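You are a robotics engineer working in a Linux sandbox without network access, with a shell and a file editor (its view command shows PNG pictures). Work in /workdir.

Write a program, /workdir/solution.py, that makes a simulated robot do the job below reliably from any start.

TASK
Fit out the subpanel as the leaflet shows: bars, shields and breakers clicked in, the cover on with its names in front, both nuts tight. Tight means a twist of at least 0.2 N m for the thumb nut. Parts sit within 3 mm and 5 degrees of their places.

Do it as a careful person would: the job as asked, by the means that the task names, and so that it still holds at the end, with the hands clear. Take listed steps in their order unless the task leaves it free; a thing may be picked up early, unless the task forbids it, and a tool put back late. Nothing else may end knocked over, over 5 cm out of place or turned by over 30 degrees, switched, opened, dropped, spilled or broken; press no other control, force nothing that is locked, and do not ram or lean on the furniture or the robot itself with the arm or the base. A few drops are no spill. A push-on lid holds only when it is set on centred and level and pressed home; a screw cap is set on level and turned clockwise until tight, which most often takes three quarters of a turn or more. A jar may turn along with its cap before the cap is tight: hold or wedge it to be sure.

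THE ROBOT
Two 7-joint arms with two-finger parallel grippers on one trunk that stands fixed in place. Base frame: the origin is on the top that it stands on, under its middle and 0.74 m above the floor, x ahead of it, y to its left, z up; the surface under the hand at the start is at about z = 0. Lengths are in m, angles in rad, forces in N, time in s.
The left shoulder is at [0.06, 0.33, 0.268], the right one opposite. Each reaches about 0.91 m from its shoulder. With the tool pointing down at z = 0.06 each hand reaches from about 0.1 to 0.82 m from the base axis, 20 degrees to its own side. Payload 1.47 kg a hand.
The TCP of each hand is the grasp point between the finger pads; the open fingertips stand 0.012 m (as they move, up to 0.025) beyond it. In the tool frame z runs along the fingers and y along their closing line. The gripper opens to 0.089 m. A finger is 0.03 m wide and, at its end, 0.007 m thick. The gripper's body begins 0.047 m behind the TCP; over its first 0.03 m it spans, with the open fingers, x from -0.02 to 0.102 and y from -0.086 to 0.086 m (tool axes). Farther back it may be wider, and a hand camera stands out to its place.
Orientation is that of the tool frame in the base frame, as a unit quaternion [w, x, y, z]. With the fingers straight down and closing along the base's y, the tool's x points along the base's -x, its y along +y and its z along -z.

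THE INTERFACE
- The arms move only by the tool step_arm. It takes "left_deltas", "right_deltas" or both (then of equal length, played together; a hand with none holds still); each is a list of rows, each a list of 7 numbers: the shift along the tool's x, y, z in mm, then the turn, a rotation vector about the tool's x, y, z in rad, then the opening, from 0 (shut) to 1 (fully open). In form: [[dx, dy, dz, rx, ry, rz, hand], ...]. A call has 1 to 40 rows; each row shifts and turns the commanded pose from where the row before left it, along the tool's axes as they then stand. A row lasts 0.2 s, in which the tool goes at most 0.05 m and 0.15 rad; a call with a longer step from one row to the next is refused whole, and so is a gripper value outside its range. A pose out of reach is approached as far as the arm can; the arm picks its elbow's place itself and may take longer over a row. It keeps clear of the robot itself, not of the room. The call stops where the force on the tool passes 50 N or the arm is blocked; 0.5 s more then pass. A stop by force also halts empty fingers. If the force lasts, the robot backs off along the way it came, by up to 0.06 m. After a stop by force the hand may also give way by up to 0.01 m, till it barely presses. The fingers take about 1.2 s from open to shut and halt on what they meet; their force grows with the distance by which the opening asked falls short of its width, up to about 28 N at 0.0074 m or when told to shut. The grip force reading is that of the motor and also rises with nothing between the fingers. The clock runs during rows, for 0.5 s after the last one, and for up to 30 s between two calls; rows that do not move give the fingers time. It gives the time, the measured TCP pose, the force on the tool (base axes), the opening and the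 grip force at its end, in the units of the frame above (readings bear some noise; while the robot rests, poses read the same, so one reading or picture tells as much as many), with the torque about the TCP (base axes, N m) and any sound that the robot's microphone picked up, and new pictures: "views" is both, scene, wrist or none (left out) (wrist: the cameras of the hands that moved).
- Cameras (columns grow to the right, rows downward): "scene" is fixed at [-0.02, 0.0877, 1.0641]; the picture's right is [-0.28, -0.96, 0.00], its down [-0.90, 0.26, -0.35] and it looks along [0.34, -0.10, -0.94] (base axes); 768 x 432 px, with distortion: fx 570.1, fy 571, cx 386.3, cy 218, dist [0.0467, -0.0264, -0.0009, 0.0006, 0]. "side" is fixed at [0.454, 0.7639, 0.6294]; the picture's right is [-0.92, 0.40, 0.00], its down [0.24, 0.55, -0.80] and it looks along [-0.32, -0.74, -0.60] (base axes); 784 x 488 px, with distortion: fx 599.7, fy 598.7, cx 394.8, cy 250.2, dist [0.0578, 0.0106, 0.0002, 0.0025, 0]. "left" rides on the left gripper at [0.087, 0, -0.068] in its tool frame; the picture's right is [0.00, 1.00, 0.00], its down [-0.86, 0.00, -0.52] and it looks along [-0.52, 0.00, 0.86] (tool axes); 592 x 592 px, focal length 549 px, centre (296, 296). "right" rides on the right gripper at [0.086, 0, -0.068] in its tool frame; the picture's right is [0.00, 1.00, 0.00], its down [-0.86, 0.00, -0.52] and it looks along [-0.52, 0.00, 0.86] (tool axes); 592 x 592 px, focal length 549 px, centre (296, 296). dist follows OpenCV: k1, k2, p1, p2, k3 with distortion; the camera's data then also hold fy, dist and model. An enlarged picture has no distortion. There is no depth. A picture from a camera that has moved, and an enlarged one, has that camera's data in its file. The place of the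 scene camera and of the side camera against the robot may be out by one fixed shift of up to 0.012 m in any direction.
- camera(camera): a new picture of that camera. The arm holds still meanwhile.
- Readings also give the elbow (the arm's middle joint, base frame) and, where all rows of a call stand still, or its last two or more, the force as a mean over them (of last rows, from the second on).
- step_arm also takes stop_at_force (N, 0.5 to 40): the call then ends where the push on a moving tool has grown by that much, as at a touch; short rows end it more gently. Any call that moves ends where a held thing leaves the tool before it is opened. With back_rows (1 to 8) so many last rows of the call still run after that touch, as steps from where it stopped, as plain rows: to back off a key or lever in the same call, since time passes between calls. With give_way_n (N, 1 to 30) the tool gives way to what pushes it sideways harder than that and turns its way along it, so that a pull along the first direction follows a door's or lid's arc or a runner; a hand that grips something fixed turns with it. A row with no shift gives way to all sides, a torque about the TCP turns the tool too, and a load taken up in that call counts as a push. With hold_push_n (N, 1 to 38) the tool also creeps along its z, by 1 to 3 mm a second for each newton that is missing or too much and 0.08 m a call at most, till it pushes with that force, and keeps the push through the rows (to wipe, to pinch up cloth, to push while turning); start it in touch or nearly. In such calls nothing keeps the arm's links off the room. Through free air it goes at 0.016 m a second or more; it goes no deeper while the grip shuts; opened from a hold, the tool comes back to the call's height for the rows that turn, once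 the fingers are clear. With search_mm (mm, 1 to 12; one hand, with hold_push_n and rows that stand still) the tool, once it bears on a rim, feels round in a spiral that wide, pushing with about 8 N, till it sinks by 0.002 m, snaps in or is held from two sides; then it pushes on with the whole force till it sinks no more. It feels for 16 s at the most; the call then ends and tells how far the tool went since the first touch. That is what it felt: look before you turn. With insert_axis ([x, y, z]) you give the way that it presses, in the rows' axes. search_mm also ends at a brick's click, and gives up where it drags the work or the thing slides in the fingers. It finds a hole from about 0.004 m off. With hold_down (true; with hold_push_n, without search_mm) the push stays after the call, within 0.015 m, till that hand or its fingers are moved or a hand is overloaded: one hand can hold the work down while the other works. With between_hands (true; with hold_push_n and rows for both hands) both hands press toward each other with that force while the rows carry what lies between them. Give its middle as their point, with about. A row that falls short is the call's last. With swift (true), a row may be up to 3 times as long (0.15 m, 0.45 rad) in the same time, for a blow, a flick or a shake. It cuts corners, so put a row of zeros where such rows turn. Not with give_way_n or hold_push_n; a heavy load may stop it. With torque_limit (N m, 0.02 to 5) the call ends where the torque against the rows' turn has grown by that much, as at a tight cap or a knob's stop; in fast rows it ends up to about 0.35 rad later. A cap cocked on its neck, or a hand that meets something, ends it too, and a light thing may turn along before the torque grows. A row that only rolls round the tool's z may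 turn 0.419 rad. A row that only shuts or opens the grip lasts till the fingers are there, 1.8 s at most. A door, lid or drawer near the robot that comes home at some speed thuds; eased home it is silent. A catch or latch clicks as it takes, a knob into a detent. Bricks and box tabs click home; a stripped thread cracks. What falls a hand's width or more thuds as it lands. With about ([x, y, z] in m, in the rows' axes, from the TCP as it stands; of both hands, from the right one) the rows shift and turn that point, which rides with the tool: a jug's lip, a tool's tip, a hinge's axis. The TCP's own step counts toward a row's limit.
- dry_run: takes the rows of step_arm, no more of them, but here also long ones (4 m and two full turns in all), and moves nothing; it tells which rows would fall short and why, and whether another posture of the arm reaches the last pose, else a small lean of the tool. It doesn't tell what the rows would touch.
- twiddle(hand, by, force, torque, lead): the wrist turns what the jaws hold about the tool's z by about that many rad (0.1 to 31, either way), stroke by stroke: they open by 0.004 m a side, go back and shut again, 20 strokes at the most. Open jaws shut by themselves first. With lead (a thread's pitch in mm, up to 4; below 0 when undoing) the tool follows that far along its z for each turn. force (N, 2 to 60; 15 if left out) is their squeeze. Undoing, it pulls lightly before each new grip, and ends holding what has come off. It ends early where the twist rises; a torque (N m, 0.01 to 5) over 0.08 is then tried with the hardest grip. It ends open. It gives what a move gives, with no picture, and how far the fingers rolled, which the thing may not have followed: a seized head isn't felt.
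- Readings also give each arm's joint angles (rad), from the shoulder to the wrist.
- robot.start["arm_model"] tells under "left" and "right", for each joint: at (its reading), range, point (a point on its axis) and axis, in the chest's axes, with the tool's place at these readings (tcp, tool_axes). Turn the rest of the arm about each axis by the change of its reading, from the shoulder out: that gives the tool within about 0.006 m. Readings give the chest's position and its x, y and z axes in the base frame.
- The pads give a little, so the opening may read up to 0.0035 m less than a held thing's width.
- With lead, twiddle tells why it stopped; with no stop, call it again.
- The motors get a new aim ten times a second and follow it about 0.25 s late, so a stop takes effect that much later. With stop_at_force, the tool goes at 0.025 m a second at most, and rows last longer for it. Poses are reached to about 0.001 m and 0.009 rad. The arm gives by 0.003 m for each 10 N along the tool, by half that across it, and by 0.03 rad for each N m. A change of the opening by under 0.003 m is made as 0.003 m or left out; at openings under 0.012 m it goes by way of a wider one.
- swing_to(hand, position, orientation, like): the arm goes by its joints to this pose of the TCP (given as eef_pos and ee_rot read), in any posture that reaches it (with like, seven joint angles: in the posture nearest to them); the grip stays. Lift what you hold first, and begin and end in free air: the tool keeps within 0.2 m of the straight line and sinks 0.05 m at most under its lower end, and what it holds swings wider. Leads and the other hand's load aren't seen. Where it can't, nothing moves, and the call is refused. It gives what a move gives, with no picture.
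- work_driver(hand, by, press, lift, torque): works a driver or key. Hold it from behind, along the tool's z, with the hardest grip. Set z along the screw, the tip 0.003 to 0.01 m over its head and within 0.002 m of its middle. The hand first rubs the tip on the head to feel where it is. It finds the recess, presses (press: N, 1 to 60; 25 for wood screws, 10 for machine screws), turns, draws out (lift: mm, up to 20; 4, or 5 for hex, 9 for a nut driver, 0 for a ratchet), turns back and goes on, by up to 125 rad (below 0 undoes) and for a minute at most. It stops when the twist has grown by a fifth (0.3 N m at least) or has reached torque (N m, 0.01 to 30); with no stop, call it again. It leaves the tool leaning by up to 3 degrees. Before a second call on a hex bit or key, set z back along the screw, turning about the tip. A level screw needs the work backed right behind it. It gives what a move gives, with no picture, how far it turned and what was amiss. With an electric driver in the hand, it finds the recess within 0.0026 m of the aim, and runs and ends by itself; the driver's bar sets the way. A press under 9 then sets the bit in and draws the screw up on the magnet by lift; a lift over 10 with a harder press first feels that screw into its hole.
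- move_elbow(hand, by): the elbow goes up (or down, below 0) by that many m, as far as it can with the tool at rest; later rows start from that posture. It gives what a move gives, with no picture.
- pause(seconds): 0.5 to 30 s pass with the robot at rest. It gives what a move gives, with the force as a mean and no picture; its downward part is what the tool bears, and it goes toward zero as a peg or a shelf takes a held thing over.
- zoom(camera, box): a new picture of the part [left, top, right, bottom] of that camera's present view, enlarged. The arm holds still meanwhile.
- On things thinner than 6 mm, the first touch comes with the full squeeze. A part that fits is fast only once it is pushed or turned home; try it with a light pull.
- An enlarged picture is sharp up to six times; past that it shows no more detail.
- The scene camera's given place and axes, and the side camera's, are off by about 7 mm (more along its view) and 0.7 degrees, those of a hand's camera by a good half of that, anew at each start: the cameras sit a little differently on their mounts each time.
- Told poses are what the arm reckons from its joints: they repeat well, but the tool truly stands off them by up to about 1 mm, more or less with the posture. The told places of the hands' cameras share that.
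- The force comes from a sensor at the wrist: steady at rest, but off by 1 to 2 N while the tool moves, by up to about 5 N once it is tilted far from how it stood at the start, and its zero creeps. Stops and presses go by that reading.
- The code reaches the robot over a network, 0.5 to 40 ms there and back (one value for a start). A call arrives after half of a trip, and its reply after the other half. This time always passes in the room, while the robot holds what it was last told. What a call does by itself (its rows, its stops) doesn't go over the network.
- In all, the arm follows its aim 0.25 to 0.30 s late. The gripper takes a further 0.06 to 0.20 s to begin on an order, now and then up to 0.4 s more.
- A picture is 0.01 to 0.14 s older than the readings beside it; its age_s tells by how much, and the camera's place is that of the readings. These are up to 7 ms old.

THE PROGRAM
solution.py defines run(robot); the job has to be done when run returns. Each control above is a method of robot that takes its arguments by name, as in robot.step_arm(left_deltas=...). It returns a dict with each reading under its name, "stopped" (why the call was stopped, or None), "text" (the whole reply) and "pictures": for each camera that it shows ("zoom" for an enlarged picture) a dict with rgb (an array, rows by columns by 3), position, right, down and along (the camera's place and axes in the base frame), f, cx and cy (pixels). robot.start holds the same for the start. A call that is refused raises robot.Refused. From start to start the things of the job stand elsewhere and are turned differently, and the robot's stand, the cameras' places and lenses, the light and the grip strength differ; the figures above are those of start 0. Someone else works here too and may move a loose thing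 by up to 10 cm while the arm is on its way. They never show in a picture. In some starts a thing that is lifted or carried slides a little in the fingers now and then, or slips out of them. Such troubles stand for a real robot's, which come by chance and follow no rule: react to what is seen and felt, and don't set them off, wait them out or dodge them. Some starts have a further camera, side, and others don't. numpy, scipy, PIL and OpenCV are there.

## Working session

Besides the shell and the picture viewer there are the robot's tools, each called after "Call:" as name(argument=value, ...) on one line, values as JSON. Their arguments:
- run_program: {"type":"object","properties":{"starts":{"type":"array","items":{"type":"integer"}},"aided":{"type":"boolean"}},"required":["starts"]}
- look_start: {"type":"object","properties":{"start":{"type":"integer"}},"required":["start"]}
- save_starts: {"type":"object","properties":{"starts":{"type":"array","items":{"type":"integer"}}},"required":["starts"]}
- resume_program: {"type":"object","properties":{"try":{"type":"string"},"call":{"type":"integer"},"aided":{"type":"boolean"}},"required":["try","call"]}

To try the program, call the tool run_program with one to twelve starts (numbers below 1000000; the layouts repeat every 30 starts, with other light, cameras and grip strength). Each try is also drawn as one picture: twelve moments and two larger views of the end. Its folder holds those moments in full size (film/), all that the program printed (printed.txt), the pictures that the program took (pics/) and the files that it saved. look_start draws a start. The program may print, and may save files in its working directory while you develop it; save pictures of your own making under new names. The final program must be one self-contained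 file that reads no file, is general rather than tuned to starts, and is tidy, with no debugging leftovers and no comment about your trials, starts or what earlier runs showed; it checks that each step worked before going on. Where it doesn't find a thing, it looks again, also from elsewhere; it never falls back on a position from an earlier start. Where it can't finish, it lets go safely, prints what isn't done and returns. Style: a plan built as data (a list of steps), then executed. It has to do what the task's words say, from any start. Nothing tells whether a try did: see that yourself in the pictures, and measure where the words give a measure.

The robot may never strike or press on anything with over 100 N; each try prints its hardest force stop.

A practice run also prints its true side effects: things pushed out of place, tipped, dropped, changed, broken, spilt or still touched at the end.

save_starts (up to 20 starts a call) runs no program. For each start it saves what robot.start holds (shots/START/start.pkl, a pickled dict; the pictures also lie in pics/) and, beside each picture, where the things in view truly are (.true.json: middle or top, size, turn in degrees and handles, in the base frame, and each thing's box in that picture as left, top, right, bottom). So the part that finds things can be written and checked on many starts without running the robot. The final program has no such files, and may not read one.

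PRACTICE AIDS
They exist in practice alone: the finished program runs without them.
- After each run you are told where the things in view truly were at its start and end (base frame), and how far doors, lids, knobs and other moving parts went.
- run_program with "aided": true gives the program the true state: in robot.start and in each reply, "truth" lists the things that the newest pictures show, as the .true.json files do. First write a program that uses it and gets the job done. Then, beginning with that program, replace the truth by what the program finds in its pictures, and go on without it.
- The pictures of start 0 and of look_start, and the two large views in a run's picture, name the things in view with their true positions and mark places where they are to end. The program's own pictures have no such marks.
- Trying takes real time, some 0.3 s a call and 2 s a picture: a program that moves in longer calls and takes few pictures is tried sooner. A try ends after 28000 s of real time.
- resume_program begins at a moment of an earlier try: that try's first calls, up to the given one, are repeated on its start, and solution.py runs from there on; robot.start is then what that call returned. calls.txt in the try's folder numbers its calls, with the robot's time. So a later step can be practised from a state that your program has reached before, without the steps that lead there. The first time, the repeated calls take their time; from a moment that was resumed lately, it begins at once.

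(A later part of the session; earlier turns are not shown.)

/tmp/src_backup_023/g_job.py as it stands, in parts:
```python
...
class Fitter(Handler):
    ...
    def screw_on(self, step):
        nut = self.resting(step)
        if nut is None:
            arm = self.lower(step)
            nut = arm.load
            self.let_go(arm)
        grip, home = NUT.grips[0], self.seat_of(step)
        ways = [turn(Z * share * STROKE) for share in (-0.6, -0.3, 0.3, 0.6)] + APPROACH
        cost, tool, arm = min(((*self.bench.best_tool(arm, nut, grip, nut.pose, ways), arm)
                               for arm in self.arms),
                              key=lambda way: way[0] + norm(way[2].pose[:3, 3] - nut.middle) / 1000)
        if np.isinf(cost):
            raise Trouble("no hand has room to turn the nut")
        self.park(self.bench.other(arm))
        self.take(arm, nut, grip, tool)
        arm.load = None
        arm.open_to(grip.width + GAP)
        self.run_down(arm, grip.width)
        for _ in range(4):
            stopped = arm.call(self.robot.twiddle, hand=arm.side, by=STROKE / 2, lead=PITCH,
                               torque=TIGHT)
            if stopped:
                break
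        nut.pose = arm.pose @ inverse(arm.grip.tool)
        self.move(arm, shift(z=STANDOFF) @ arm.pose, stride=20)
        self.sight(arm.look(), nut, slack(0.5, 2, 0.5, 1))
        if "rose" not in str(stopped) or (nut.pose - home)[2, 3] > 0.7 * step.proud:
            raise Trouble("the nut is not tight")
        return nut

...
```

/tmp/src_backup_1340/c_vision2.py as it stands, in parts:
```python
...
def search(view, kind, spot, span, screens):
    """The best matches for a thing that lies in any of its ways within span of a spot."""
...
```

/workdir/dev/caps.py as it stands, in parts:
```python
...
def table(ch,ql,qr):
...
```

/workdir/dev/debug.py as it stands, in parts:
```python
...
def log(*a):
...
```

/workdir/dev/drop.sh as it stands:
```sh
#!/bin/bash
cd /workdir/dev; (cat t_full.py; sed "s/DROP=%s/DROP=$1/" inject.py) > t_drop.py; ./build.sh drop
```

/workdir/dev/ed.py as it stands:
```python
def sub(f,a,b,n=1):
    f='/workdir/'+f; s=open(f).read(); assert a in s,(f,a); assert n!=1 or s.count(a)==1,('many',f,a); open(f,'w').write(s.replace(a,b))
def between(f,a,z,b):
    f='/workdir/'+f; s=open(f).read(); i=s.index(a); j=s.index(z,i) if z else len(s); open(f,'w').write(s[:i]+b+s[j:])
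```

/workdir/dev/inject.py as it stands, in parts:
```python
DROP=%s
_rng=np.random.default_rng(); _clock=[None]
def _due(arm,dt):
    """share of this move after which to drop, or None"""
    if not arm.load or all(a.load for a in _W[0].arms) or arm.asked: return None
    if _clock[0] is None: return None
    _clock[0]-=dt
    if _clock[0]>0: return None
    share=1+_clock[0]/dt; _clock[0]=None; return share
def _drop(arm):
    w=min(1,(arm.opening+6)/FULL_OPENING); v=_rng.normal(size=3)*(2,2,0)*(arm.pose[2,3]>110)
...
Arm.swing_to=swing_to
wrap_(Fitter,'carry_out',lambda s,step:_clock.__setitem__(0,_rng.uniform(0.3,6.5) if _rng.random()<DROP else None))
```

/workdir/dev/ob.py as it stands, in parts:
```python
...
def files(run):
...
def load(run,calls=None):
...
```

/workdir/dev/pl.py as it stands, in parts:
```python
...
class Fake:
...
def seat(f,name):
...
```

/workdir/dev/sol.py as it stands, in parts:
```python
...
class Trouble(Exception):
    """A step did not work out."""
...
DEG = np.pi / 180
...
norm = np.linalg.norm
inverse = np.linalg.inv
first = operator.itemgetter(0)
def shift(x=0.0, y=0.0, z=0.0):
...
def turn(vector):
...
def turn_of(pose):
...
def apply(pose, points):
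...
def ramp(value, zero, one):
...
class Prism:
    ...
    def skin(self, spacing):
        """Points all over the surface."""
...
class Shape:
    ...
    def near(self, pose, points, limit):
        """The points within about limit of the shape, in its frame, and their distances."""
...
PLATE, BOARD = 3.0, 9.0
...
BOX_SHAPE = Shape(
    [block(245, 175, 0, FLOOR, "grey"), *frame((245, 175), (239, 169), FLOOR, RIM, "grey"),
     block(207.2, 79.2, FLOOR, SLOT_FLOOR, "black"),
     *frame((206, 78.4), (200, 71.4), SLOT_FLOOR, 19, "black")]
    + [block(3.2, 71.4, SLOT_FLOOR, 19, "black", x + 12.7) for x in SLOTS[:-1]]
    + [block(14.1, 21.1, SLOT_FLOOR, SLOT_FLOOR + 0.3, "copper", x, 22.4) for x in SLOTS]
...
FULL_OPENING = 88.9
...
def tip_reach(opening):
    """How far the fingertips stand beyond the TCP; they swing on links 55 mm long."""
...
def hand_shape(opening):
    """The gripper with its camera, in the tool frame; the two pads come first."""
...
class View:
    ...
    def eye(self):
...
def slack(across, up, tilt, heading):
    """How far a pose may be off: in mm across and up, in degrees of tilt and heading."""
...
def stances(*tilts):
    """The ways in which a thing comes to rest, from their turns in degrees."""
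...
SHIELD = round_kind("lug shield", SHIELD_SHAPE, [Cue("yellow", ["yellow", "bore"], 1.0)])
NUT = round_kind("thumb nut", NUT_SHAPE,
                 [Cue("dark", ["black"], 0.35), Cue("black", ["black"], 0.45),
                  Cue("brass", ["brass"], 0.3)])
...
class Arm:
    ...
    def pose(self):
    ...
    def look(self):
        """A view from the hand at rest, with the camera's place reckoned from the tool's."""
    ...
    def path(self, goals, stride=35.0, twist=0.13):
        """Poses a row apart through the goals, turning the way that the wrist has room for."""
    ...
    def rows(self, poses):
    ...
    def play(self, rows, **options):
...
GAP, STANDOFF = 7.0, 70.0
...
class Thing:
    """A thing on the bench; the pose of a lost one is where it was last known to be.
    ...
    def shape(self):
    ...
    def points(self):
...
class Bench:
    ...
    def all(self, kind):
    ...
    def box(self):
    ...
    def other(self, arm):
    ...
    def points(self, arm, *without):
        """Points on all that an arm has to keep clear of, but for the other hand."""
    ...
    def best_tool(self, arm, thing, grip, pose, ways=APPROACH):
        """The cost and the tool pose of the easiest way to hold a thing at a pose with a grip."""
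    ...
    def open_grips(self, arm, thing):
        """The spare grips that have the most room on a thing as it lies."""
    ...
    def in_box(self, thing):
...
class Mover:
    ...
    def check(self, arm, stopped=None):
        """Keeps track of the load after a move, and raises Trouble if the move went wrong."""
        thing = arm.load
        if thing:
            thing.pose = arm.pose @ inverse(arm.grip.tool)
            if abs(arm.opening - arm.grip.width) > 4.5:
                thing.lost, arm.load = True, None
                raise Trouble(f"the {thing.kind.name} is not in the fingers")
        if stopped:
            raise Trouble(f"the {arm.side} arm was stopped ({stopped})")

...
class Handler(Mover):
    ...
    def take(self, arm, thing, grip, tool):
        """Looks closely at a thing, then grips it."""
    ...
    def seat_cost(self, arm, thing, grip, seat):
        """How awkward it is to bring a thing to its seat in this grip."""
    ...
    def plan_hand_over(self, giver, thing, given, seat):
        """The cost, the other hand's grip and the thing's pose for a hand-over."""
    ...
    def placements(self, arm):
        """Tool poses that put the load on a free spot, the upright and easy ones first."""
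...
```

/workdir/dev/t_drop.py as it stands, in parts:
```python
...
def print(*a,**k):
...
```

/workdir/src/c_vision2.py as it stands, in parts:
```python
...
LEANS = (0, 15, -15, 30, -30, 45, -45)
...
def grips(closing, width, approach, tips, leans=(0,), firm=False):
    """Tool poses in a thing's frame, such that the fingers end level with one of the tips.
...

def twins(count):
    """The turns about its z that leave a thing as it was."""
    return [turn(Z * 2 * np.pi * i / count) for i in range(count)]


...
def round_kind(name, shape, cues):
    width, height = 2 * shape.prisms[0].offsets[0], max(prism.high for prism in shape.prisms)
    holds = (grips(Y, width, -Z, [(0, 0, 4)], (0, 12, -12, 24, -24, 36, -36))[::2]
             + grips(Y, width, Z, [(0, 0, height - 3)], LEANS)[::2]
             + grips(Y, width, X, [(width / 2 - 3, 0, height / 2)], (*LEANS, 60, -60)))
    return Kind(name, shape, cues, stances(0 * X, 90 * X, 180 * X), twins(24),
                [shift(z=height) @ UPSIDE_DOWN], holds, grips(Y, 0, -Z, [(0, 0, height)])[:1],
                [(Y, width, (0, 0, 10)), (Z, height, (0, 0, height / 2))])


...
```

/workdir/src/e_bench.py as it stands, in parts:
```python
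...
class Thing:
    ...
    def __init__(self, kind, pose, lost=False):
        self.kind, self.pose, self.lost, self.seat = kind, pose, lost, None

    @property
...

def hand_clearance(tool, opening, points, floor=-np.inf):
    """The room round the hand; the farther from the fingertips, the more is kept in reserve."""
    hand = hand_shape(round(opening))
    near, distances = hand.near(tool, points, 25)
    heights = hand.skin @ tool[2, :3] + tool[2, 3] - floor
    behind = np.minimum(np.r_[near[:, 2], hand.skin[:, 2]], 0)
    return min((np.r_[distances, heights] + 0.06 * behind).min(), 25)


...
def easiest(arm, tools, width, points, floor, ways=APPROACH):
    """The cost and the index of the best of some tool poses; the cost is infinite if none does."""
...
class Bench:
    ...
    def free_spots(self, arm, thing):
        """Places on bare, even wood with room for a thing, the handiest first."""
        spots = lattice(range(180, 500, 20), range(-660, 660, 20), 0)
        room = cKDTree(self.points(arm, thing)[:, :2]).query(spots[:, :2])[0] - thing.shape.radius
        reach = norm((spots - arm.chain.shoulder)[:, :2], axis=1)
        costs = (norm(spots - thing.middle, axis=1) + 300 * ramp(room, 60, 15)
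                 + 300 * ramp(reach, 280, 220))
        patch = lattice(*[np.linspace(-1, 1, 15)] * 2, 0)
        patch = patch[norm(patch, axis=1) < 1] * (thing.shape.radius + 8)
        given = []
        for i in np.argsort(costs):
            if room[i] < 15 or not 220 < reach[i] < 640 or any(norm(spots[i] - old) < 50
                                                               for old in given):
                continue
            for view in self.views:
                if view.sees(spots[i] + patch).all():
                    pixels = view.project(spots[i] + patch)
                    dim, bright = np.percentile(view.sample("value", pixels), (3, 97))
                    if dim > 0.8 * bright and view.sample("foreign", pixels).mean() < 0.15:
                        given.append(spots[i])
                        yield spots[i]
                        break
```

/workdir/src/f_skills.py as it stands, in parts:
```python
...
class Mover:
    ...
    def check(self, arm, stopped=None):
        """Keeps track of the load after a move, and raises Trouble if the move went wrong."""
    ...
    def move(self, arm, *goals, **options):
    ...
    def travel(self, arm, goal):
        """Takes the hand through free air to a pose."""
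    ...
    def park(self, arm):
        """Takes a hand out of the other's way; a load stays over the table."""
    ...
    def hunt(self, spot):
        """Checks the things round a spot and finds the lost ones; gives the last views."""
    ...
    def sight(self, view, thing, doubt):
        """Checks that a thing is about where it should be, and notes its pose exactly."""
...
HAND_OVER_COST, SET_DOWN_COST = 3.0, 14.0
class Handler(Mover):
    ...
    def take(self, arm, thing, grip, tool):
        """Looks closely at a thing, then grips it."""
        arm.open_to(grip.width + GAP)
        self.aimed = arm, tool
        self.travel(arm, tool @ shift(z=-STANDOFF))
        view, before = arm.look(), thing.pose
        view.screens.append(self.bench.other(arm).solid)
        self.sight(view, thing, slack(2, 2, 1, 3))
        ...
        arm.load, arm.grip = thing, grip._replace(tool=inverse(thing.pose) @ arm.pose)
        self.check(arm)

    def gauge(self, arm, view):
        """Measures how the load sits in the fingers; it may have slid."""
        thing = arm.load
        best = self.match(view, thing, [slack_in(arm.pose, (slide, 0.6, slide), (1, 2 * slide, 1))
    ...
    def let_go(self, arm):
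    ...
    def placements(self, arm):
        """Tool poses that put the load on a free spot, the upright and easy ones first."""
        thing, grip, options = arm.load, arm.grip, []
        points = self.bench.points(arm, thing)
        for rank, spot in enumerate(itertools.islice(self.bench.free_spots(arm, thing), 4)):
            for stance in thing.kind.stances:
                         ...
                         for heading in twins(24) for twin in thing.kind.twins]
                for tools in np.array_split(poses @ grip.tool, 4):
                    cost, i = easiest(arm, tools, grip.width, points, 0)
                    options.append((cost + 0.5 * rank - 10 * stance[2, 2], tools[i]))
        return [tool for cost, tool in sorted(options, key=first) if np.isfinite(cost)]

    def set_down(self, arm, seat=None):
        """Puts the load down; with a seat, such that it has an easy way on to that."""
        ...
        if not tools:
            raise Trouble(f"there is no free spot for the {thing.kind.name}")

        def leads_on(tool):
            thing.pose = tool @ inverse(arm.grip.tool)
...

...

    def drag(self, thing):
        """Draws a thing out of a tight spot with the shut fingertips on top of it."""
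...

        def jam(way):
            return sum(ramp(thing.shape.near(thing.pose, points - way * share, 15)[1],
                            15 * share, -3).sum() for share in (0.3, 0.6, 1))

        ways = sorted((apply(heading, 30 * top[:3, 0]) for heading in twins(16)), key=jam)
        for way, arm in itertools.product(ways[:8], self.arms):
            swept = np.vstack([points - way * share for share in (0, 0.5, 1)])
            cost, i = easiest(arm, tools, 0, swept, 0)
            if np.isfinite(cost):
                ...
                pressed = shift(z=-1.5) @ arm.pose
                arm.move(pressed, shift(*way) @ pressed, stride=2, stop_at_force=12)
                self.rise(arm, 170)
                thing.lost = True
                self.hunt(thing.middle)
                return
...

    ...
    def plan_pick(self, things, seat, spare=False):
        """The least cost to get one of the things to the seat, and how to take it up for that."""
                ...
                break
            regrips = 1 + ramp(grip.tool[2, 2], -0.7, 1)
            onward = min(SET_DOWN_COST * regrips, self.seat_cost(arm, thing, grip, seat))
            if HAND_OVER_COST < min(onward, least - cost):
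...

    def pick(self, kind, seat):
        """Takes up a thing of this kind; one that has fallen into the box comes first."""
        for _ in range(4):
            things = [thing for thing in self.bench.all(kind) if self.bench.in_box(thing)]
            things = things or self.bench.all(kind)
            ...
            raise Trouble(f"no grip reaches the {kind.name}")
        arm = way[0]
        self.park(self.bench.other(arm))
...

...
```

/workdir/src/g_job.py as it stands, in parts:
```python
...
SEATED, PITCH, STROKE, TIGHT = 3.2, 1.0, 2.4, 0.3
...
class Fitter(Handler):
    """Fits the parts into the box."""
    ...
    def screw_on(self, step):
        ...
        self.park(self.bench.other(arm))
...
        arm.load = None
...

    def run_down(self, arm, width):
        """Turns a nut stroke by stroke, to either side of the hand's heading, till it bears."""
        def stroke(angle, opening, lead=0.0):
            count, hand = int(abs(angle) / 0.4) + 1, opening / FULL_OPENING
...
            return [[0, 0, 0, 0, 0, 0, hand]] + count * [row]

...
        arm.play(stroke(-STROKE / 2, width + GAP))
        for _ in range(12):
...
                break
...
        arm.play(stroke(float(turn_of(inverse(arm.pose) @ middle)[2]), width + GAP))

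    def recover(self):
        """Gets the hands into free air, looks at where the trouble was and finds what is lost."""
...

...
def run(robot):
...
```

View /tmp/m.png

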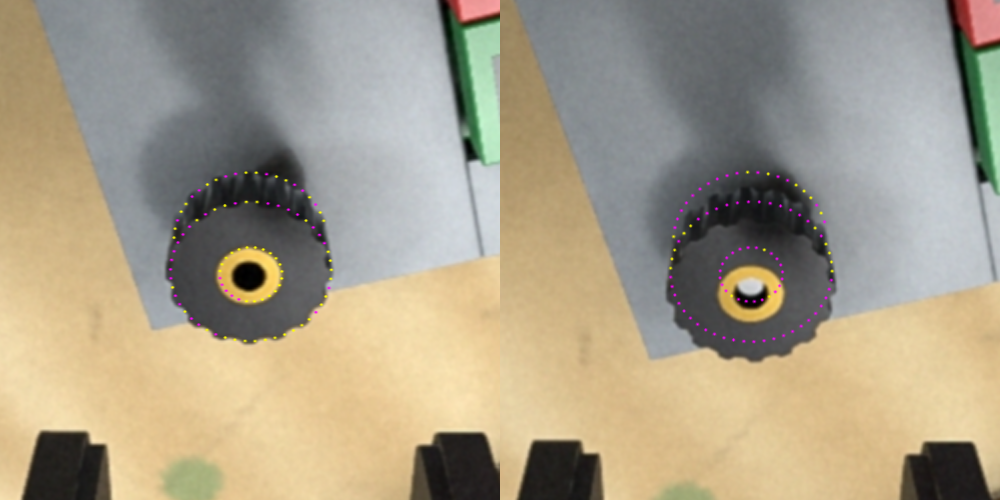

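```bash
cd /workdir/dev; python3 - <<'E'
from ed import *
s=open('/workdir/src/g_job.py').read()
if 'for count in range(12)' not in s and 'start = shift' not in s:
    between('src/g_job.py','''    def run_down(''','''    def recover(''','''    def run_down(self, arm, width):
        """Turns a nut stroke by stroke, to either side of the hand's heading, till it bears."""
        def stroke(angle, opening, lead=0.0):
            count, hand = int(abs(angle) / 0.4) + 1, opening / FULL_OPENING
            row = [0, 0, lead / count, 0, 0, angle / count, hand]
            return [[0, 0, 0, 0, 0, 0, hand]] + count * [row]

        middle, lead = arm.pose, PITCH * STROKE / (2 * np.pi)
        strokes = 2 * (stroke(STROKE, 0, lead) + stroke(-STROKE, width + GAP))
        arm.play(stroke(-STROKE / 2, width + GAP))
        for _ in range(12):
            centring = arm.rows(arm.path([middle @ turn(Z * -STROKE / 2)]))
            if arm.play(centring + strokes, torque_limit=0.12):
                break
            middle = shift(z=-2 * lead) @ middle
        arm.play(stroke(float(turn_of(inverse(arm.pose) @ middle)[2]), width + GAP))

''')
    sub('src/g_job.py','self.take(arm, nut, grip, tool)','self.take(arm, nut, grip, shift(z=1.5) @ tool)')
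import re,glob
for f in sorted(glob.glob('/workdir/runs/0[12]*/log.txt')):
    L=open(f).read().split('\n')
    if any('DROP' in l for l in L): continue
    for i,l in enumerate(L):
        if 'not in the fingers' in l:
            m=re.search(r'#\d+ (\w+) . t\S+ p\[(.*?)\]',L[i-1]); fo=next((k for k in L[i:] if ' found ' in k),'')
            print(f[14:-8],l.split('the ')[-2][:10],m and m[1],m and [round(float(x)) for x in m[2].split()],'->',re.sub(r'.*?\[(.*?)\].*tilt (\d+).*',r'\1 t\2',fo))
E
```

```text
016_start1 neutral ba swing [348, -128, 170] -> 358.2 -93.6  43.8 t100
018_start3 15 A break swing [417, -142, 171] ->  374.1 -202.4   19.6 t90
020_start10 neutral ba swing [224, 249, 115] -> 249.  268.9  14.  t90
023_start4 20 A break step_ [316, -335, 144] ->  317.7 -329.    35.6 t0
023_start6 thumb nut  step_ [217, -312, 40] ->  277.2 -326.3   17.1 t0
023_start7 ground bar step_ [207, 406, 48] -> 229.1 311.8  20.5 t0
023_start7 15 A break step_ [359, 108, 130] -> 369.4 107.9  45.6 t0
028_start11 20 A break step_ [387, -93, 143] -> 387.2 -84.8  38.6 t0
028_start11 thumb nut  step_ [198, -262, 42] ->  262.7 -269.6   17.6 t0
028_start14 ground bar step_ [226, 395, 121] -> 185.7 376.4  12.5 t109
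028_start14 15 A break swing [325, -286, 126] ->  320.1 -306.9   21.1 t90
028_start14 20 A break swing [367, 411, 197] -> 249.6 415.   36.9 t163
028_start8 thumb nut  step_ [212, -373, 42] ->  268.3 -383.    17.4 t0
029_start17 20 A break step_ [325, -63, 96] -> 332.5 -64.1  45.6 t0
029_start17 30 A break step_ [312, -323, 142] ->  315.2 -315.4   40.  t0
029_start17 thumb nut  step_ [231, -436, 40] ->  278.9 -412.8   16.6 t0
029_start18 thumb nut  step_ [222, -396, 44] ->  242.  -351.    16.6 t0
029_start21 15 A break step_ [289, -107, 145] -> 289.7 -98.   39.8 t0
```

```bash
cd /workdir/dev; python3 - <<'E'
from ed import *
between('src/f_skills.py','''        def leads_on(tool):''','''        self.check(arm)
        self.park(self.bench.other(arm))
        self.aimed = arm, tool
        self.travel(arm, shift(z=STANDOFF) @ tool)
        self.move(arm, shift(z=BOARD''','''        tool = tools[0] if seat is None else self.best_stopover(arm, tools, seat)
''')
sub('src/f_skills.py','''            raise Trouble(f"there is no free spot for the {thing.kind.name}")

''','''            raise Trouble(f"there is no free spot for the {thing.kind.name}")
''')
sub('src/f_skills.py','''    def set_down(self''','''    def best_stopover(self, arm, tools, seat):
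        """The one of some placements from which the load has the easiest way on to its seat."""
        best = np.inf, tools[0]
        for tool in tools[:10]:
            arm.load.pose = tool @ inverse(arm.grip.tool)
            best = min(best, (self.plan_pick([arm.load], seat)[0], tool), key=first)
            if best[0] < SET_DOWN_COST:
                break
        return best[1]

    def set_down(self''')
E
./build.sh full; cat pl.py; cat rc.py | head -40
```

```text
from ob import *
class Fake:
    def __init__(s,n): s.start=pickle.load(open(f'/workdir/shots/{n%30}/start.pkl','rb'))
def world(run,call):
    f=Fitter(Fake(int(run.split('start')[1]))); f.bench.things=load(run,[call])[call].things; return f
def seat(f,name):
    return f.bench.box.pose@next(s.seat for s in make_plan([BREAKERS[c] for c in 'green red blue blue red green red blue'.split()]) if s.kind.name==name)
def ways(f,name,S=None):
    S=seat(f,name) if S is None else S; kind=KINDS[name]
    for thing,arm,grip in itertools.product(f.bench.all(kind),f.arms,kind.grips):
        c,tool=f.bench.best_tool(arm,thing,grip,thing.pose)
        if np.isfinite(c): print(thing.middle.round(),arm.side,grip.width,grip.tool[:3,2],grip.tool[:3,0],f'cost {c:.2f} pen {grip.penalty:.2f} seat {f.seat_cost(arm,thing,grip,S):.2f} over {f.plan_hand_over(arm,thing,grip,S)[0]:.2f}')
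if __name__=='__main__':
    ways(world(sys.argv[1],int(sys.argv[2])),sys.argv[3])
"""replays the recovery searches of logged runs"""
from tf import *
def cases(run):
    d,F=files(run); out={}
    for l in open(d+'/log.txt').read().split('\nsurvey')[1].split('\n'):
        m=re.match(r'\s+seen (.*?) (\[[\d, ]+\]) (\S+) \S+ \[(.*?)\] ERR \[(.*?)\] tilt (\d+)',l)
        if m and ',' in m[2]:
            k=(m[1],tuple(eval(m[2]))); e=np.array(m[5].split(),float); t=np.array(m[4].split(),float)-e
            if k not in out or norm(e)<out[k][2]: out[k]=(t,int(m[6]),norm(e))
    return [(run,*k,*v[:2]) for k,v in out.items()]
def setup(run,calls):
    V=list(load(run,calls).values()); B=Bench([FA(330),FA(-330)]); B.things=V[-1].things
    return V,B
def one(c):
    run,name,calls,truth,tilt=c; kind=KINDS[name]; V,B=setup(run,calls)
    if not any(t.lost and t.kind.name==name for t in B.things): min(B.all(kind),key=lambda t:norm(t.middle-truth)).lost=True
    solids=B.solids()+[B.posts]; clues=[Clues(v,kind,solids) for v in V]
    for q in clues: q.focus(0.02)
    vis=all(v.frames(v.project(truth)) for v in V) and all(norm(t.middle-truth)>10 for t in B.all(kind) if not t.lost)
    R=list(sightings(V,kind,solids))+(list(sightings(V,kind,solids,truth+(6,-6,8))) if vis else [])
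    def f(q):
        m=examine(V,kind,q.pose,slack(.1,.1,.1,.1),solids); r=np.mean([c.rate(q.pose[None]) for c in clues],axis=0).ravel()
        return (name,len(calls),norm(apply(q.pose,kind.shape.middle)-truth) if vis else 999,q.certainty,m.colour,m.support,*r,run,calls)
    return [f(q) for q in R]
if __name__=='__main__':
    from multiprocessing import Pool
    cv2.setNumThreads(1)
    C=sum([cases(r)[:n] for r,n in (('021_start9',9),('021_start15',12),('021_start22',24),('021_start28',10))],[])
    with Pool(2) as p: R=p.map(one,C,1)
    pickle.dump(R,open('/tmp/rc.pkl','wb'))
    for rs in R:
        if not rs: continue
        T=[r for r in rs if r[2]<5]; Fa=[r for r in rs if r[2]>15]
        g=lambda r:'%.2f c%.2f s%.2f C%.2f L%.2f'%r[3:8]
        print(rs[0][8][-7:],rs[0][9],rs[0][0][:7],'T:',g(max(T,key=lambda r:r[7])) if T else 'MISSED' if min(r[2] for r in rs)<999 else '-','F:',g(max(Fa,key=lambda r:r[7])) if Fa else '-')
```

```bash
cd /workdir/dev; cat > fs.py <<'E'
"""kinematic rehearsal of fetch"""
from pl import *
def setup(run):
    log=open(files(run)[0]+'/log.txt').read(); n=int(re.findall(r'#(\d+) camera',log.split('\nsurvey')[1])[0])
    V=load(run,list(range(n+1))); f=Fitter(Fake(int(run.split('start')[1]))); f.bench.things=V[n].things
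    f.bench.views=[v for c,v in V.items() if c<n and v.eye[2]>330]; return f
def rehearse(f,kind,S):
    out=[]
    for _ in range(7):
        c,way=f.plan_pick(f.bench.all(kind),S)
        if not way: c,way=f.plan_pick(f.bench.all(kind),S,True)
        if not way: return out+['NOGRIP']
        arm,thing,grip,tool=way; arm.load,arm.grip=thing,grip._replace(tool=inverse(thing.pose)@tool)
        out.append(f"{arm.side[0]}{np.arccos(-grip.tool[2,2])/DEG:.0f}")
        if np.isfinite(f.seat_cost(arm,thing,arm.grip,S)): arm.load=None; return out+['ok']
        if np.isfinite(f.plan_hand_over(arm,thing,arm.grip,S)[0]): arm.load=None; return out+['over']
        tools=f.placements(arm)
        if not tools: arm.load=None; return out+['NOSPOT']
        thing.pose=f.best_stopover(arm,tools,S)@inverse(arm.grip.tool); arm.load=None
        out.append(f"({thing.middle[0]:.0f},{thing.middle[1]:.0f} t{np.arccos(np.clip(thing.pose[2,2],-1,1))/DEG:.0f})")
    return out+['LOOP']
def one(run):
    f=setup(run); rng=np.random.default_rng(int(run[9:])); f.bench.things=[t for t in f.bench.things if t.kind is not NUT and t.kind is not SHIELD]
    for kind,st in ((SHIELD,1),(SHIELD,2),(NUT,1),(NUT,2)):
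        while True:
            p=shift(rng.uniform(170,450),rng.uniform(-450,-60))@turn(Z*rng.uniform(0,7))@kind.stances[st]; p=shift(z=-apply(p,kind.shape.skin)[:,2].min())@p
            t=Thing(kind,p)
            if norm(f.bench.points(f.arms[0])-t.middle,axis=1).min()>25 and not f.bench.in_box(t): break
        f.bench.things.append(t); t0=time.time(); m=t.middle[:2].round()
        print(run[9:],kind.name[:3],st,m,*rehearse(f,kind,seat(f,kind.name)),f'{time.time()-t0:.0f}s',flush=True); f.bench.things.remove(t)
if __name__=='__main__':
    from multiprocessing import Pool
    with Pool(2) as p: p.map(one,['030_start24','030_start26','029_start17','029_start18','029_start20','029_start21'],1)
E
OMP_NUM_THREADS=1 OPENBLAS_NUM_THREADS=1 timeout 560 python3 fs.py
```

```text
26 lug 1 [ 195. -136.] l75 (180,-120 t90) l45 (180,-120 t90) l45 (180,-120 t90) l45 (180,-120 t90) l45 (180,-120 t90) l45 (180,-120 t90) l45 (180,-120 t90) LOOP 82s
24 lug 1 [ 428. -445.] r45 (440,-540 t90) r45 (440,-540 t90) r45 (440,-540 t90) r45 (440,-540 t90) r45 (440,-540 t90) r45 (440,-540 t90) r45 (440,-540 t90) LOOP 85s
24 lug 2 [ 276. -381.] r180 (340,-520 t180) r180 (400,-500 t180) r180 (440,-540 t180) r180 (440,-540 t180) r180 (440,-540 t180) r180 (440,-540 t180) r180 (440,-540 t180) LOOP 119s
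26 lug 2 [ 247. -148.] r180 (260,-140 t180) r180 (260,-140 t180) r180 (260,-140 t180) r180 (260,-140 t180) r180 (260,-140 t180) r180 (260,-140 t180) r180 (260,-140 t180) LOOP 163s
24 thu 1 [ 178. -174.] l90 (180,-120 t90) l45 (180,-120 t90) l45 (180,-120 t90) l45 (180,-120 t90) l45 (180,-120 t90) l45 (180,-120 t90) l45 (180,-120 t90) LOOP 59s
26 thu 1 [ 228. -162.] l30 (180,-100 t90) l45 (180,60 t90) r45 (180,120 t90) r45 (180,120 t90) r45 (180,120 t90) r45 (180,120 t90) r45 (180,120 t90) LOOP 68s
24 thu 2 [ 193. -268.] r150 (400,-480 t180) r135 (440,-520 t180) r135 (480,-560 t180) r135 (400,-560 t180) r135 (400,-560 t180) r135 (400,-560 t180) r135 (400,-560 t180) LOOP 92s
26 thu 2 [ 404. -449.] r135 (440,-540 t180) r135 (440,-540 t180) r135 (440,-540 t180) r135 (440,-540 t180) r135 (440,-540 t180) r135 (440,-540 t180) r135 (440,-540 t180) LOOP 97s
17 lug 1 [ 166. -347.] r135 (260,-540 t90) r45 (340,-540 t90) r45 (400,-540 t90) r45 (400,-540 t90) r45 (400,-540 t90) r45 (400,-540 t90) r45 (400,-540 t90) LOOP 87s
18 lug 1 [ 290. -167.] l90 (440,-140 t90) l75 (440,-80 t90) r45 (440,80 t90) r45 (440,80 t90) r45 (440,80 t90) r45 (440,80 t90) r45 (440,80 t90) LOOP 63s
```

```bash
cd /workdir/dev; python3 - <<'E'
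from ed import *
sub('src/c_vision2.py','''grips(Y, width, Z, [(0, 0, height - 3)], LEANS)[::2]''','''grips(Y, width, Z, [(-5, 0, height - 3)], LEANS)[::2]''')
sub('src/c_vision2.py','''[(width / 2 - 3, 0, height / 2)], (*LEANS''','''[(width / 2 - 3, 0, 16)], (*LEANS''')
sub('src/f_skills.py','''            regrips = 1 + ramp(grip.tool[2, 2], -0.7, 1)
''','''            regrips = np.interp(grip.tool[2, 2], (-0.7, -0.4, 0.7, 0.9), (1, 1.4, 1.6, 2))
''')
sub('src/f_skills.py','''                for tools in np.array_split(poses @ grip.tool, 4):
                    cost, i = easiest(arm, tools, grip.width, points, 0)
                    options.append((cost + 0.5 * rank - 10 * stance[2, 2], tools[i]))
''','''                for tools in np.array_split(poses @ grip.tool, 4):
                    lifts = np.clip(3 - hand_height(tools, grip.width), 0, 11)
                    tools[:, 2, 3] += lifts
                    cost, i = easiest(arm, tools, grip.width, points, 0)
                    options.append((cost + rank / 2 + lifts[i] / 4 - 12 * stance[2, 2], tools[i]))
''')
sub('src/f_skills.py','''        """Tool poses that put the load on a free spot, the upright and easy ones first."""''','''        """Tool poses that put the load on a free spot, the upright and easy ones first.

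        Where a finger's corner stands out below the load, it is let go just over the table.
        """''')
sub('src/f_skills.py','''        self.check(arm)
        self.let_go(arm)
        self.sight(arm.look(), thing, slack(2, 2, 1, 3))
''','''        self.check(arm)
        fall = thing.points[:, 2].min() - hand_height(arm.pose, arm.opening)
        thing.pose = shift(z=-max(fall, 0)) @ thing.pose
        self.let_go(arm)
        self.sight(arm.look(), thing, slack(2, 2, 1, 3))
''')
sub('src/e_bench.py','''def hand_clearance(''','''def hand_height(tools, opening):
    """The height of the hand's lowest point at one or more tool poses."""
    return (tools[..., 2, :3] @ hand_shape(round(opening)).skin.T).min(-1) + tools[..., 2, 3]


def hand_clearance(''')
E
./build.sh full; python3 - <<'E'
from vt import *
for k in (SHIELD,NUT):
  for g in k.grips[7:]:
    c=apply(g.tool,[(s*15,0,tip_reach(g.width)) for s in (1,-1)])
    if abs(abs(g.tool[2,2])-.707)<.01: print(k.name,g.tool[:3,2],'x',g.tool[:3,0],c[:,[0,2]].ravel())
E
```

```text
lug shield [0.71 0.   0.71] x [ 0.71  0.   -0.71] [16.21 -4.21 -5.   17.  ]
lug shield [-0.71  0.    0.71] x [0.71 0.   0.71] [ -5.    17.   -26.21  -4.21]
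lug shield [ 0.71  0.   -0.71] x [-0.71  0.   -0.71] [-12.91  -5.21   8.3   16.  ]
lug shield [ 0.71  0.   -0.71] x [0.71 0.   0.71] [  8.3   16.   -12.91  -5.21]
lug shield [0.71 0.   0.71] x [ 0.71  0.   -0.71] [  8.3   16.   -12.91  37.21]
lug shield [0.71 0.   0.71] x [-0.71  0.    0.71] [-12.91  37.21   8.3   16.  ]
thumb nut [0.71 0.   0.71] x [ 0.71  0.   -0.71] [16.21 -8.11 -5.   13.1 ]
thumb nut [-0.71  0.    0.71] x [0.71 0.   0.71] [ -5.    13.1  -26.21  -8.11]
thumb nut [ 0.71  0.   -0.71] x [-0.71  0.   -0.71] [-11.21  -5.21  10.    16.  ]
thumb nut [ 0.71  0.   -0.71] x [0.71 0.   0.71] [ 10.    16.   -11.21  -5.21]
thumb nut [0.71 0.   0.71] x [ 0.71  0.   -0.71] [ 10.    16.   -11.21  37.21]
thumb nut [0.71 0.   0.71] x [-0.71  0.    0.71] [-11.21  37.21  10.    16.  ]
```

```bash
cd /workdir/dev; python3 - <<'E'
from ed import *
sub('src/c_vision2.py','''[(-5, 0, height - 3)], LEANS)[::2]''','''[(3, 0, height - 3)], LEANS[:5])[::2]''')
sub('src/c_vision2.py','''(*LEANS, 60, -60)))''','''(*LEANS[:5], 60, -60)))''')
sub('src/f_skills.py','''            regrips = np.interp(grip.tool[2, 2], (-0.7, -0.4, 0.7, 0.9), (1, 1.4, 1.6, 2))
''','''            regrips = 1.5 - uprightness(thing.kind, grip) / 2
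''')
sub('src/c_vision2.py','''def twins(count):''','''def uprightness(kind, grip):
    """How upright, from -1 to 1, a thing can be put down with hand and camera off the table."""
    tools = np.array(kind.stances)[:, None] @ kind.twins @ grip.tool
    possible = ((tools[..., 2, 2] < -0.45) & (tools[..., 2, 0] > -0.6)).any(1)
    return np.array(kind.stances)[possible, 2, 2].max(initial=-1)


def twins(count):''')
E
./build.sh full; OMP_NUM_THREADS=1 OPENBLAS_NUM_THREADS=1 timeout 560 python3 fs.py
```

```text
24 lug 1 [ 428. -445.] r60 (420,-480 t0) r0 ok 7s
26 lug 1 [ 195. -136.] l90 (180,-180 t90) r60 (180,-20 t0) l0 ok 19s
24 lug 2 [ 276. -381.] r165 (340,-520 t180) r180 (400,-500 t180) r180 (440,-540 t180) r180 (440,-540 t180) r180 (440,-540 t180) r180 (440,-540 t180) r180 (440,-540 t180) LOOP 106s
26 lug 2 [ 247. -148.] r180 (260,-140 t180) r180 (260,-140 t180) r180 (260,-140 t180) r180 (260,-140 t180) r180 (260,-140 t180) r180 (260,-140 t180) r180 (260,-140 t180) LOOP 148s
26 thu 1 [ 228. -162.] l30 ok 1s
26 thu 2 [ 404. -449.] r150 (440,-540 t90) r60 (440,-540 t0) r0 ok 19s
24 thu 1 [ 178. -174.] r105 (180,-80 t90) r90 (260,-140 t90) r90 (260,-140 t90) r90 (260,-140 t90) r90 (260,-140 t90) r90 (260,-140 t90) r90 (260,-140 t90) LOOP 76s
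17 lug 1 [ 166. -347.] r90 (200,-580 t90) r60 (200,-580 t0) r0 ok 23s
24 thu 2 [ 193. -268.] r150 (360,-520 t90) r60 (360,-520 t0) r0 ok 21s
18 lug 1 [ 290. -167.] l90 (440,-80 t90) r90 (440,-80 t90) r90 (440,-80 t90) r90 (440,-80 t90) r90 (440,-80 t90) r90 (440,-80 t90) r90 (440,-80 t90) LOOP 85s
17 lug 2 [ 180. -229.] r165 (260,-540 t180) r180 (300,-580 t180) r180 (300,-580 t180) r180 (300,-580 t180) r180 (300,-580 t180) r180 (300,-580 t180) r180 (300,-580 t180) LOOP 110s
17 thu 1 [ 179. -383.] r60 (260,-540 t90) r30 ok 7s
17 thu 2 [ 428. -132.] r180 (440,80 t180) l150 (320,100 t90) l60 (200,100 t0) r0 ok 43s
20 lug 1 [189. -67.] r90 (180,0 t90) l60 (180,0 t0) r0 ok 18s
18 lug 2 [ 204. -328.] r135 (360,-500 t180) r180 (360,-500 t180) r180 (360,-500 t180) r180 (360,-500 t180) r180 (360,-500 t180) r180 (360,-500 t180) r180 (360,-500 t180) LOOP 110s
18 thu 1 [ 427. -111.] l90 (440,-80 t90) l90 (440,-80 t90) l90 (440,-80 t90) l90 (440,-80 t90) l90 (440,-80 t90) l90 (440,-80 t90) l90 (440,-80 t90) LOOP 73s
20 lug 2 [ 255. -421.] r165 (260,-520 t180) r180 (260,-520 t180) r180 (260,-520 t180) r180 (260,-520 t180) r180 (260,-520 t180) r180 (260,-520 t180) r180 (260,-520 t180) LOOP 103s
20 thu 1 [ 261. -407.] l60 (180,-140 t0) l0 ok 8s
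18 thu 2 [ 177. -162.] r150 (260,-540 t90) r60 (260,-540 t0) r0 ok 22s
20 thu 2 [ 211. -302.] r150 (440,-440 t90) r60 (440,-440 t0) r0 ok 21s
21 lug 1 [ 200. -212.] r120 (340,-400 t90) r90 (420,-420 t90) r60 (420,-420 t0) r0 ok 31s
```

```bash
cd /workdir/dev; python3 - <<'E'
from ed import *
sub('src/c_vision2.py','''[(3, 0, height - 3)], LEANS[:5])[::2]''','''[(3, 0, shape.high[2] - 3)], LEANS[:5])[::2]''')
sub('src/e_bench.py','''300 * ramp(room, 60, 15)''','''600 * ramp(room, 110, 15)''')
sub('src/f_skills.py','tools[:10]','tools[:16]')
E
./build.sh full; OMP_NUM_THREADS=1 OPENBLAS_NUM_THREADS=1 timeout 560 python3 fs.py
```

```text
24 lug 1 [ 428. -445.] r60 (460,-520 t0) r0 ok 8s
26 lug 1 [ 195. -136.] l90 (180,-20 t90) r60 (180,100 t0) l0 ok 23s
24 lug 2 [ 276. -381.] r165 (220,-520 t180) r150 (360,-560 t90) r60 (380,-560 t0) r0 ok 41s
24 thu 1 [ 178. -174.] r105 (400,-540 t90) r30 ok 4s
26 lug 2 [ 247. -148.] r150 (420,-540 t90) r90 (280,-520 t90) r60 (340,-560 t0) r0 ok 37s
26 thu 1 [ 228. -162.] l30 ok 1s
24 thu 2 [ 193. -268.] r150 (220,-520 t90) l30 ok 11s
26 thu 2 [ 404. -449.] r150 (340,-560 t90) r60 (340,-560 t0) r0 ok 23s
17 lug 1 [ 166. -347.] r90 (200,-580 t90) r60 (200,-580 t0) r0 ok 25s
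17 lug 2 [ 180. -229.] r150 (260,-580 t90) r60 (260,-580 t0) r0 ok 24s
17 thu 1 [ 179. -383.] r60 (200,-580 t90) r30 ok 6s
18 lug 1 [ 290. -167.] l90 (440,-80 t90) l90 (440,80 t90) l60 (280,520 t0) l0 ok 49s
17 thu 2 [ 428. -132.] r180 (300,-580 t180) r150 (240,-580 t90) r30 ok 35s
20 lug 1 [189. -67.] r90 (180,-20 t90) l60 (180,-120 t0) l0 ok 24s
18 lug 2 [ 204. -328.] l150 (440,-140 t90) l90 (440,-80 t90) l90 (440,80 t90) l60 (280,520 t0) l0 ok 50s
18 thu 1 [ 427. -111.] l90 (280,520 t90) l30 ok 14s
20 lug 2 [ 255. -421.] r150 (260,-520 t90) r60 (260,-520 t0) r0 ok 26s
18 thu 2 [ 177. -162.] r150 (200,-560 t90) r30 ok 13s
20 thu 1 [ 261. -407.] l60 (180,-140 t0) l0 ok 8s
20 thu 2 [ 211. -302.] r150 (220,-500 t90) l30 ok 13s
21 lug 1 [ 200. -212.] r120 (320,-420 t90) r60 (420,-460 t0) r0 ok 23s
21 lug 2 [ 289. -406.] r150 (480,-440 t90) r60 (460,-460 t0) r0 ok 24s
21 thu 1 [ 351. -373.] r90 (420,-460 t90) r30 ok 5s
21 thu 2 [ 448. -368.] r150 (440,-460 t90) r30 ok 8s
```

```bash
cd /workdir/dev; cat > q.py <<'E'
from fs import *
import sol
def one(a):
    gap,kind=a[0],KINDS[a[1]]; sol.GAP=gap
    f=setup('030_start25'); rng=np.random.default_rng(1); B=f.bench; B.things=[t for t in B.things if t.kind is not kind]; out=''; t0=time.time()
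    for i in range(24):
        while True:
            p=shift(rng.uniform(-110,110),rng.uniform(-80,80))@turn(Z*rng.uniform(0,7))@kind.stances[(1,1,0,2)[i%4] if kind is SHIELD else 1]; p=shift(z=6.3-apply(p,kind.shape.skin)[:,2].min())@p
            if BOX_SHAPE.near(np.eye(4),apply(p,kind.shape.skin),5)[1].min()>0: break
        t=Thing(kind,B.box.pose@p); B.things.append(t)
        ok=any(np.isfinite(B.best_tool(arm,t,g,t.pose)[0]) for arm in f.arms for g in B.open_grips(arm,t)[:10])
        out+=f" {'+' if ok else '-'}({p[0,3]:.0f},{p[1,3]:.0f})"; B.things.remove(t)
    print(a,out.count('+'),out,f'{time.time()-t0:.0f}s',flush=True)
from multiprocessing import Pool
with Pool(2) as p: p.map(one,[(7,'lug shield'),(4,'lug shield'),(7,'ground bar'),(4,'ground bar')],1)
E
OMP_NUM_THREADS=1 OPENBLAS_NUM_THREADS=1 timeout 570 python3 q.py
```

```text
(4, 'lug shield') 4  +(79,60) -(72,62) +(76,70) -(69,68) -(92,57) -(-73,66) +(85,65) -(95,60) -(96,64) -(-71,52) -(1,69) -(81,66) -(80,67) -(66,63) -(-74,52) -(-67,66) -(-11,68) -(-76,76) +(86,65) -(104,54) -(78,58) -(94,58) -(72,69) -(108,62) 114s
(7, 'lug shield') 2  +(79,60) -(72,62) +(76,70) -(69,68) -(92,57) -(-73,66) -(85,65) -(95,60) -(96,64) -(-71,52) -(1,69) -(81,66) -(80,67) -(66,63) -(-74,52) -(-67,66) -(-11,68) -(-76,76) -(86,65) -(104,54) -(78,58) -(94,58) -(72,69) -(108,62) 116s
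(7, 'ground bar') 0  -(84,67) -(83,74) -(84,64) -(85,74) -(83,46) -(83,47) -(83,45) -(83,73) -(83,44) -(84,48) -(84,79) -(83,69) -(81,52) -(84,72) -(84,71) -(86,54) -(84,76) -(84,65) -(83,46) -(83,43) -(82,67) -(84,77) -(82,71) -(84,76) 121s
(4, 'ground bar') 0  -(84,67) -(83,74) -(84,64) -(85,74) -(83,46) -(83,47) -(83,45) -(83,73) -(83,44) -(84,48) -(84,79) -(83,69) -(81,52) -(84,72) -(84,71) -(86,54) -(84,76) -(84,65) -(83,46) -(83,43) -(82,67) -(84,77) -(82,71) -(84,76) 122s
```

```bash
cd /workdir/dev; python3 - <<'E'
from ed import *
s=open('/workdir/src/f_skills.py').read()
if 'thing.drags' not in s:
    between('src/f_skills.py','''        def jam(way):''','''        for way, arm in itertools.product(ways''','''        def jam(way):
            gaps = [thing.shape.near(thing.pose, points - way * share, 20)[1]
                    for share in (0.3, 0.6, 1)]
            return ramp(gaps[-1], 20, 0).sum() + 20 * ramp(np.concatenate(gaps), 0, -3).sum()

        ways = sorted((apply(heading, length * top[:3, 0])
                       for heading in twins(16) for length in (7, 15, 30)), key=jam)
''')
    sub('src/f_skills.py','''shift(*way) @ pressed, stride=2, stop_at_force=12)''','''shift(*way) @ pressed, stride=1, stop_at_force=8)''')
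    sub('src/f_skills.py','''                thing.lost = True
                self.hunt(thing.middle)''','''                thing.lost, thing.drags = True, thing.drags + 1
                self.hunt(thing.middle)''')
    between('src/f_skills.py','''        for _ in range(4):
            things = [thing''','''        arm = way[0]''','''        while True:
            things = [thing for thing in self.bench.all(kind) if self.bench.in_box(thing)]
            things = things or self.bench.all(kind)
            way = self.plan_pick(things, seat)[1] or self.plan_pick(things, seat, spare=True)[1]
            if way:
                break
            if things[0].drags >= 5:
                raise Trouble(f"no grip reaches the {kind.name}")
            self.drag(things[0])
''')
    sub('src/e_bench.py','''        self.kind, self.pose, self.lost, self.seat = kind, pose, lost, None
''','''        self.kind, self.pose, self.lost = kind, pose, lost
        self.seat, self.drags = None, 0
''')
# drops only away from the box, round parts always
sub('dev/inject.py','''    if _clock[0]>0: return None
''','''    if _clock[0]>0: return None
    if arm.load.kind is SHIELD and dt<2 and _W[0].bench.in_box(arm.load): return None
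''') if 'in_box' not in open('inject.py').read() else None
s=open('inject.py').read().replace("_rng.uniform(0.3,6.5) if _rng.random()<DROP else None","_rng.uniform(1.0,2.2) if step.kind in (SHIELD,NUT) else _rng.uniform(0.3,6.5) if _rng.random()<DROP else None").replace("step.kind in (SHIELD,NUT)","step.kind.name in (SHIELD.name,NUT.name)")
open('inject.py','w').write(s)
E
tail -1 inject.py; ./drop.sh 0.5
```

```text
wrap_(Fitter,'carry_out',lambda s,step:_clock.__setitem__(0,_rng.uniform(1.0,2.2) if step.kind.name in (SHIELD.name,NUT.name) else _rng.uniform(0.3,6.5) if _rng.random()<DROP else None))
```

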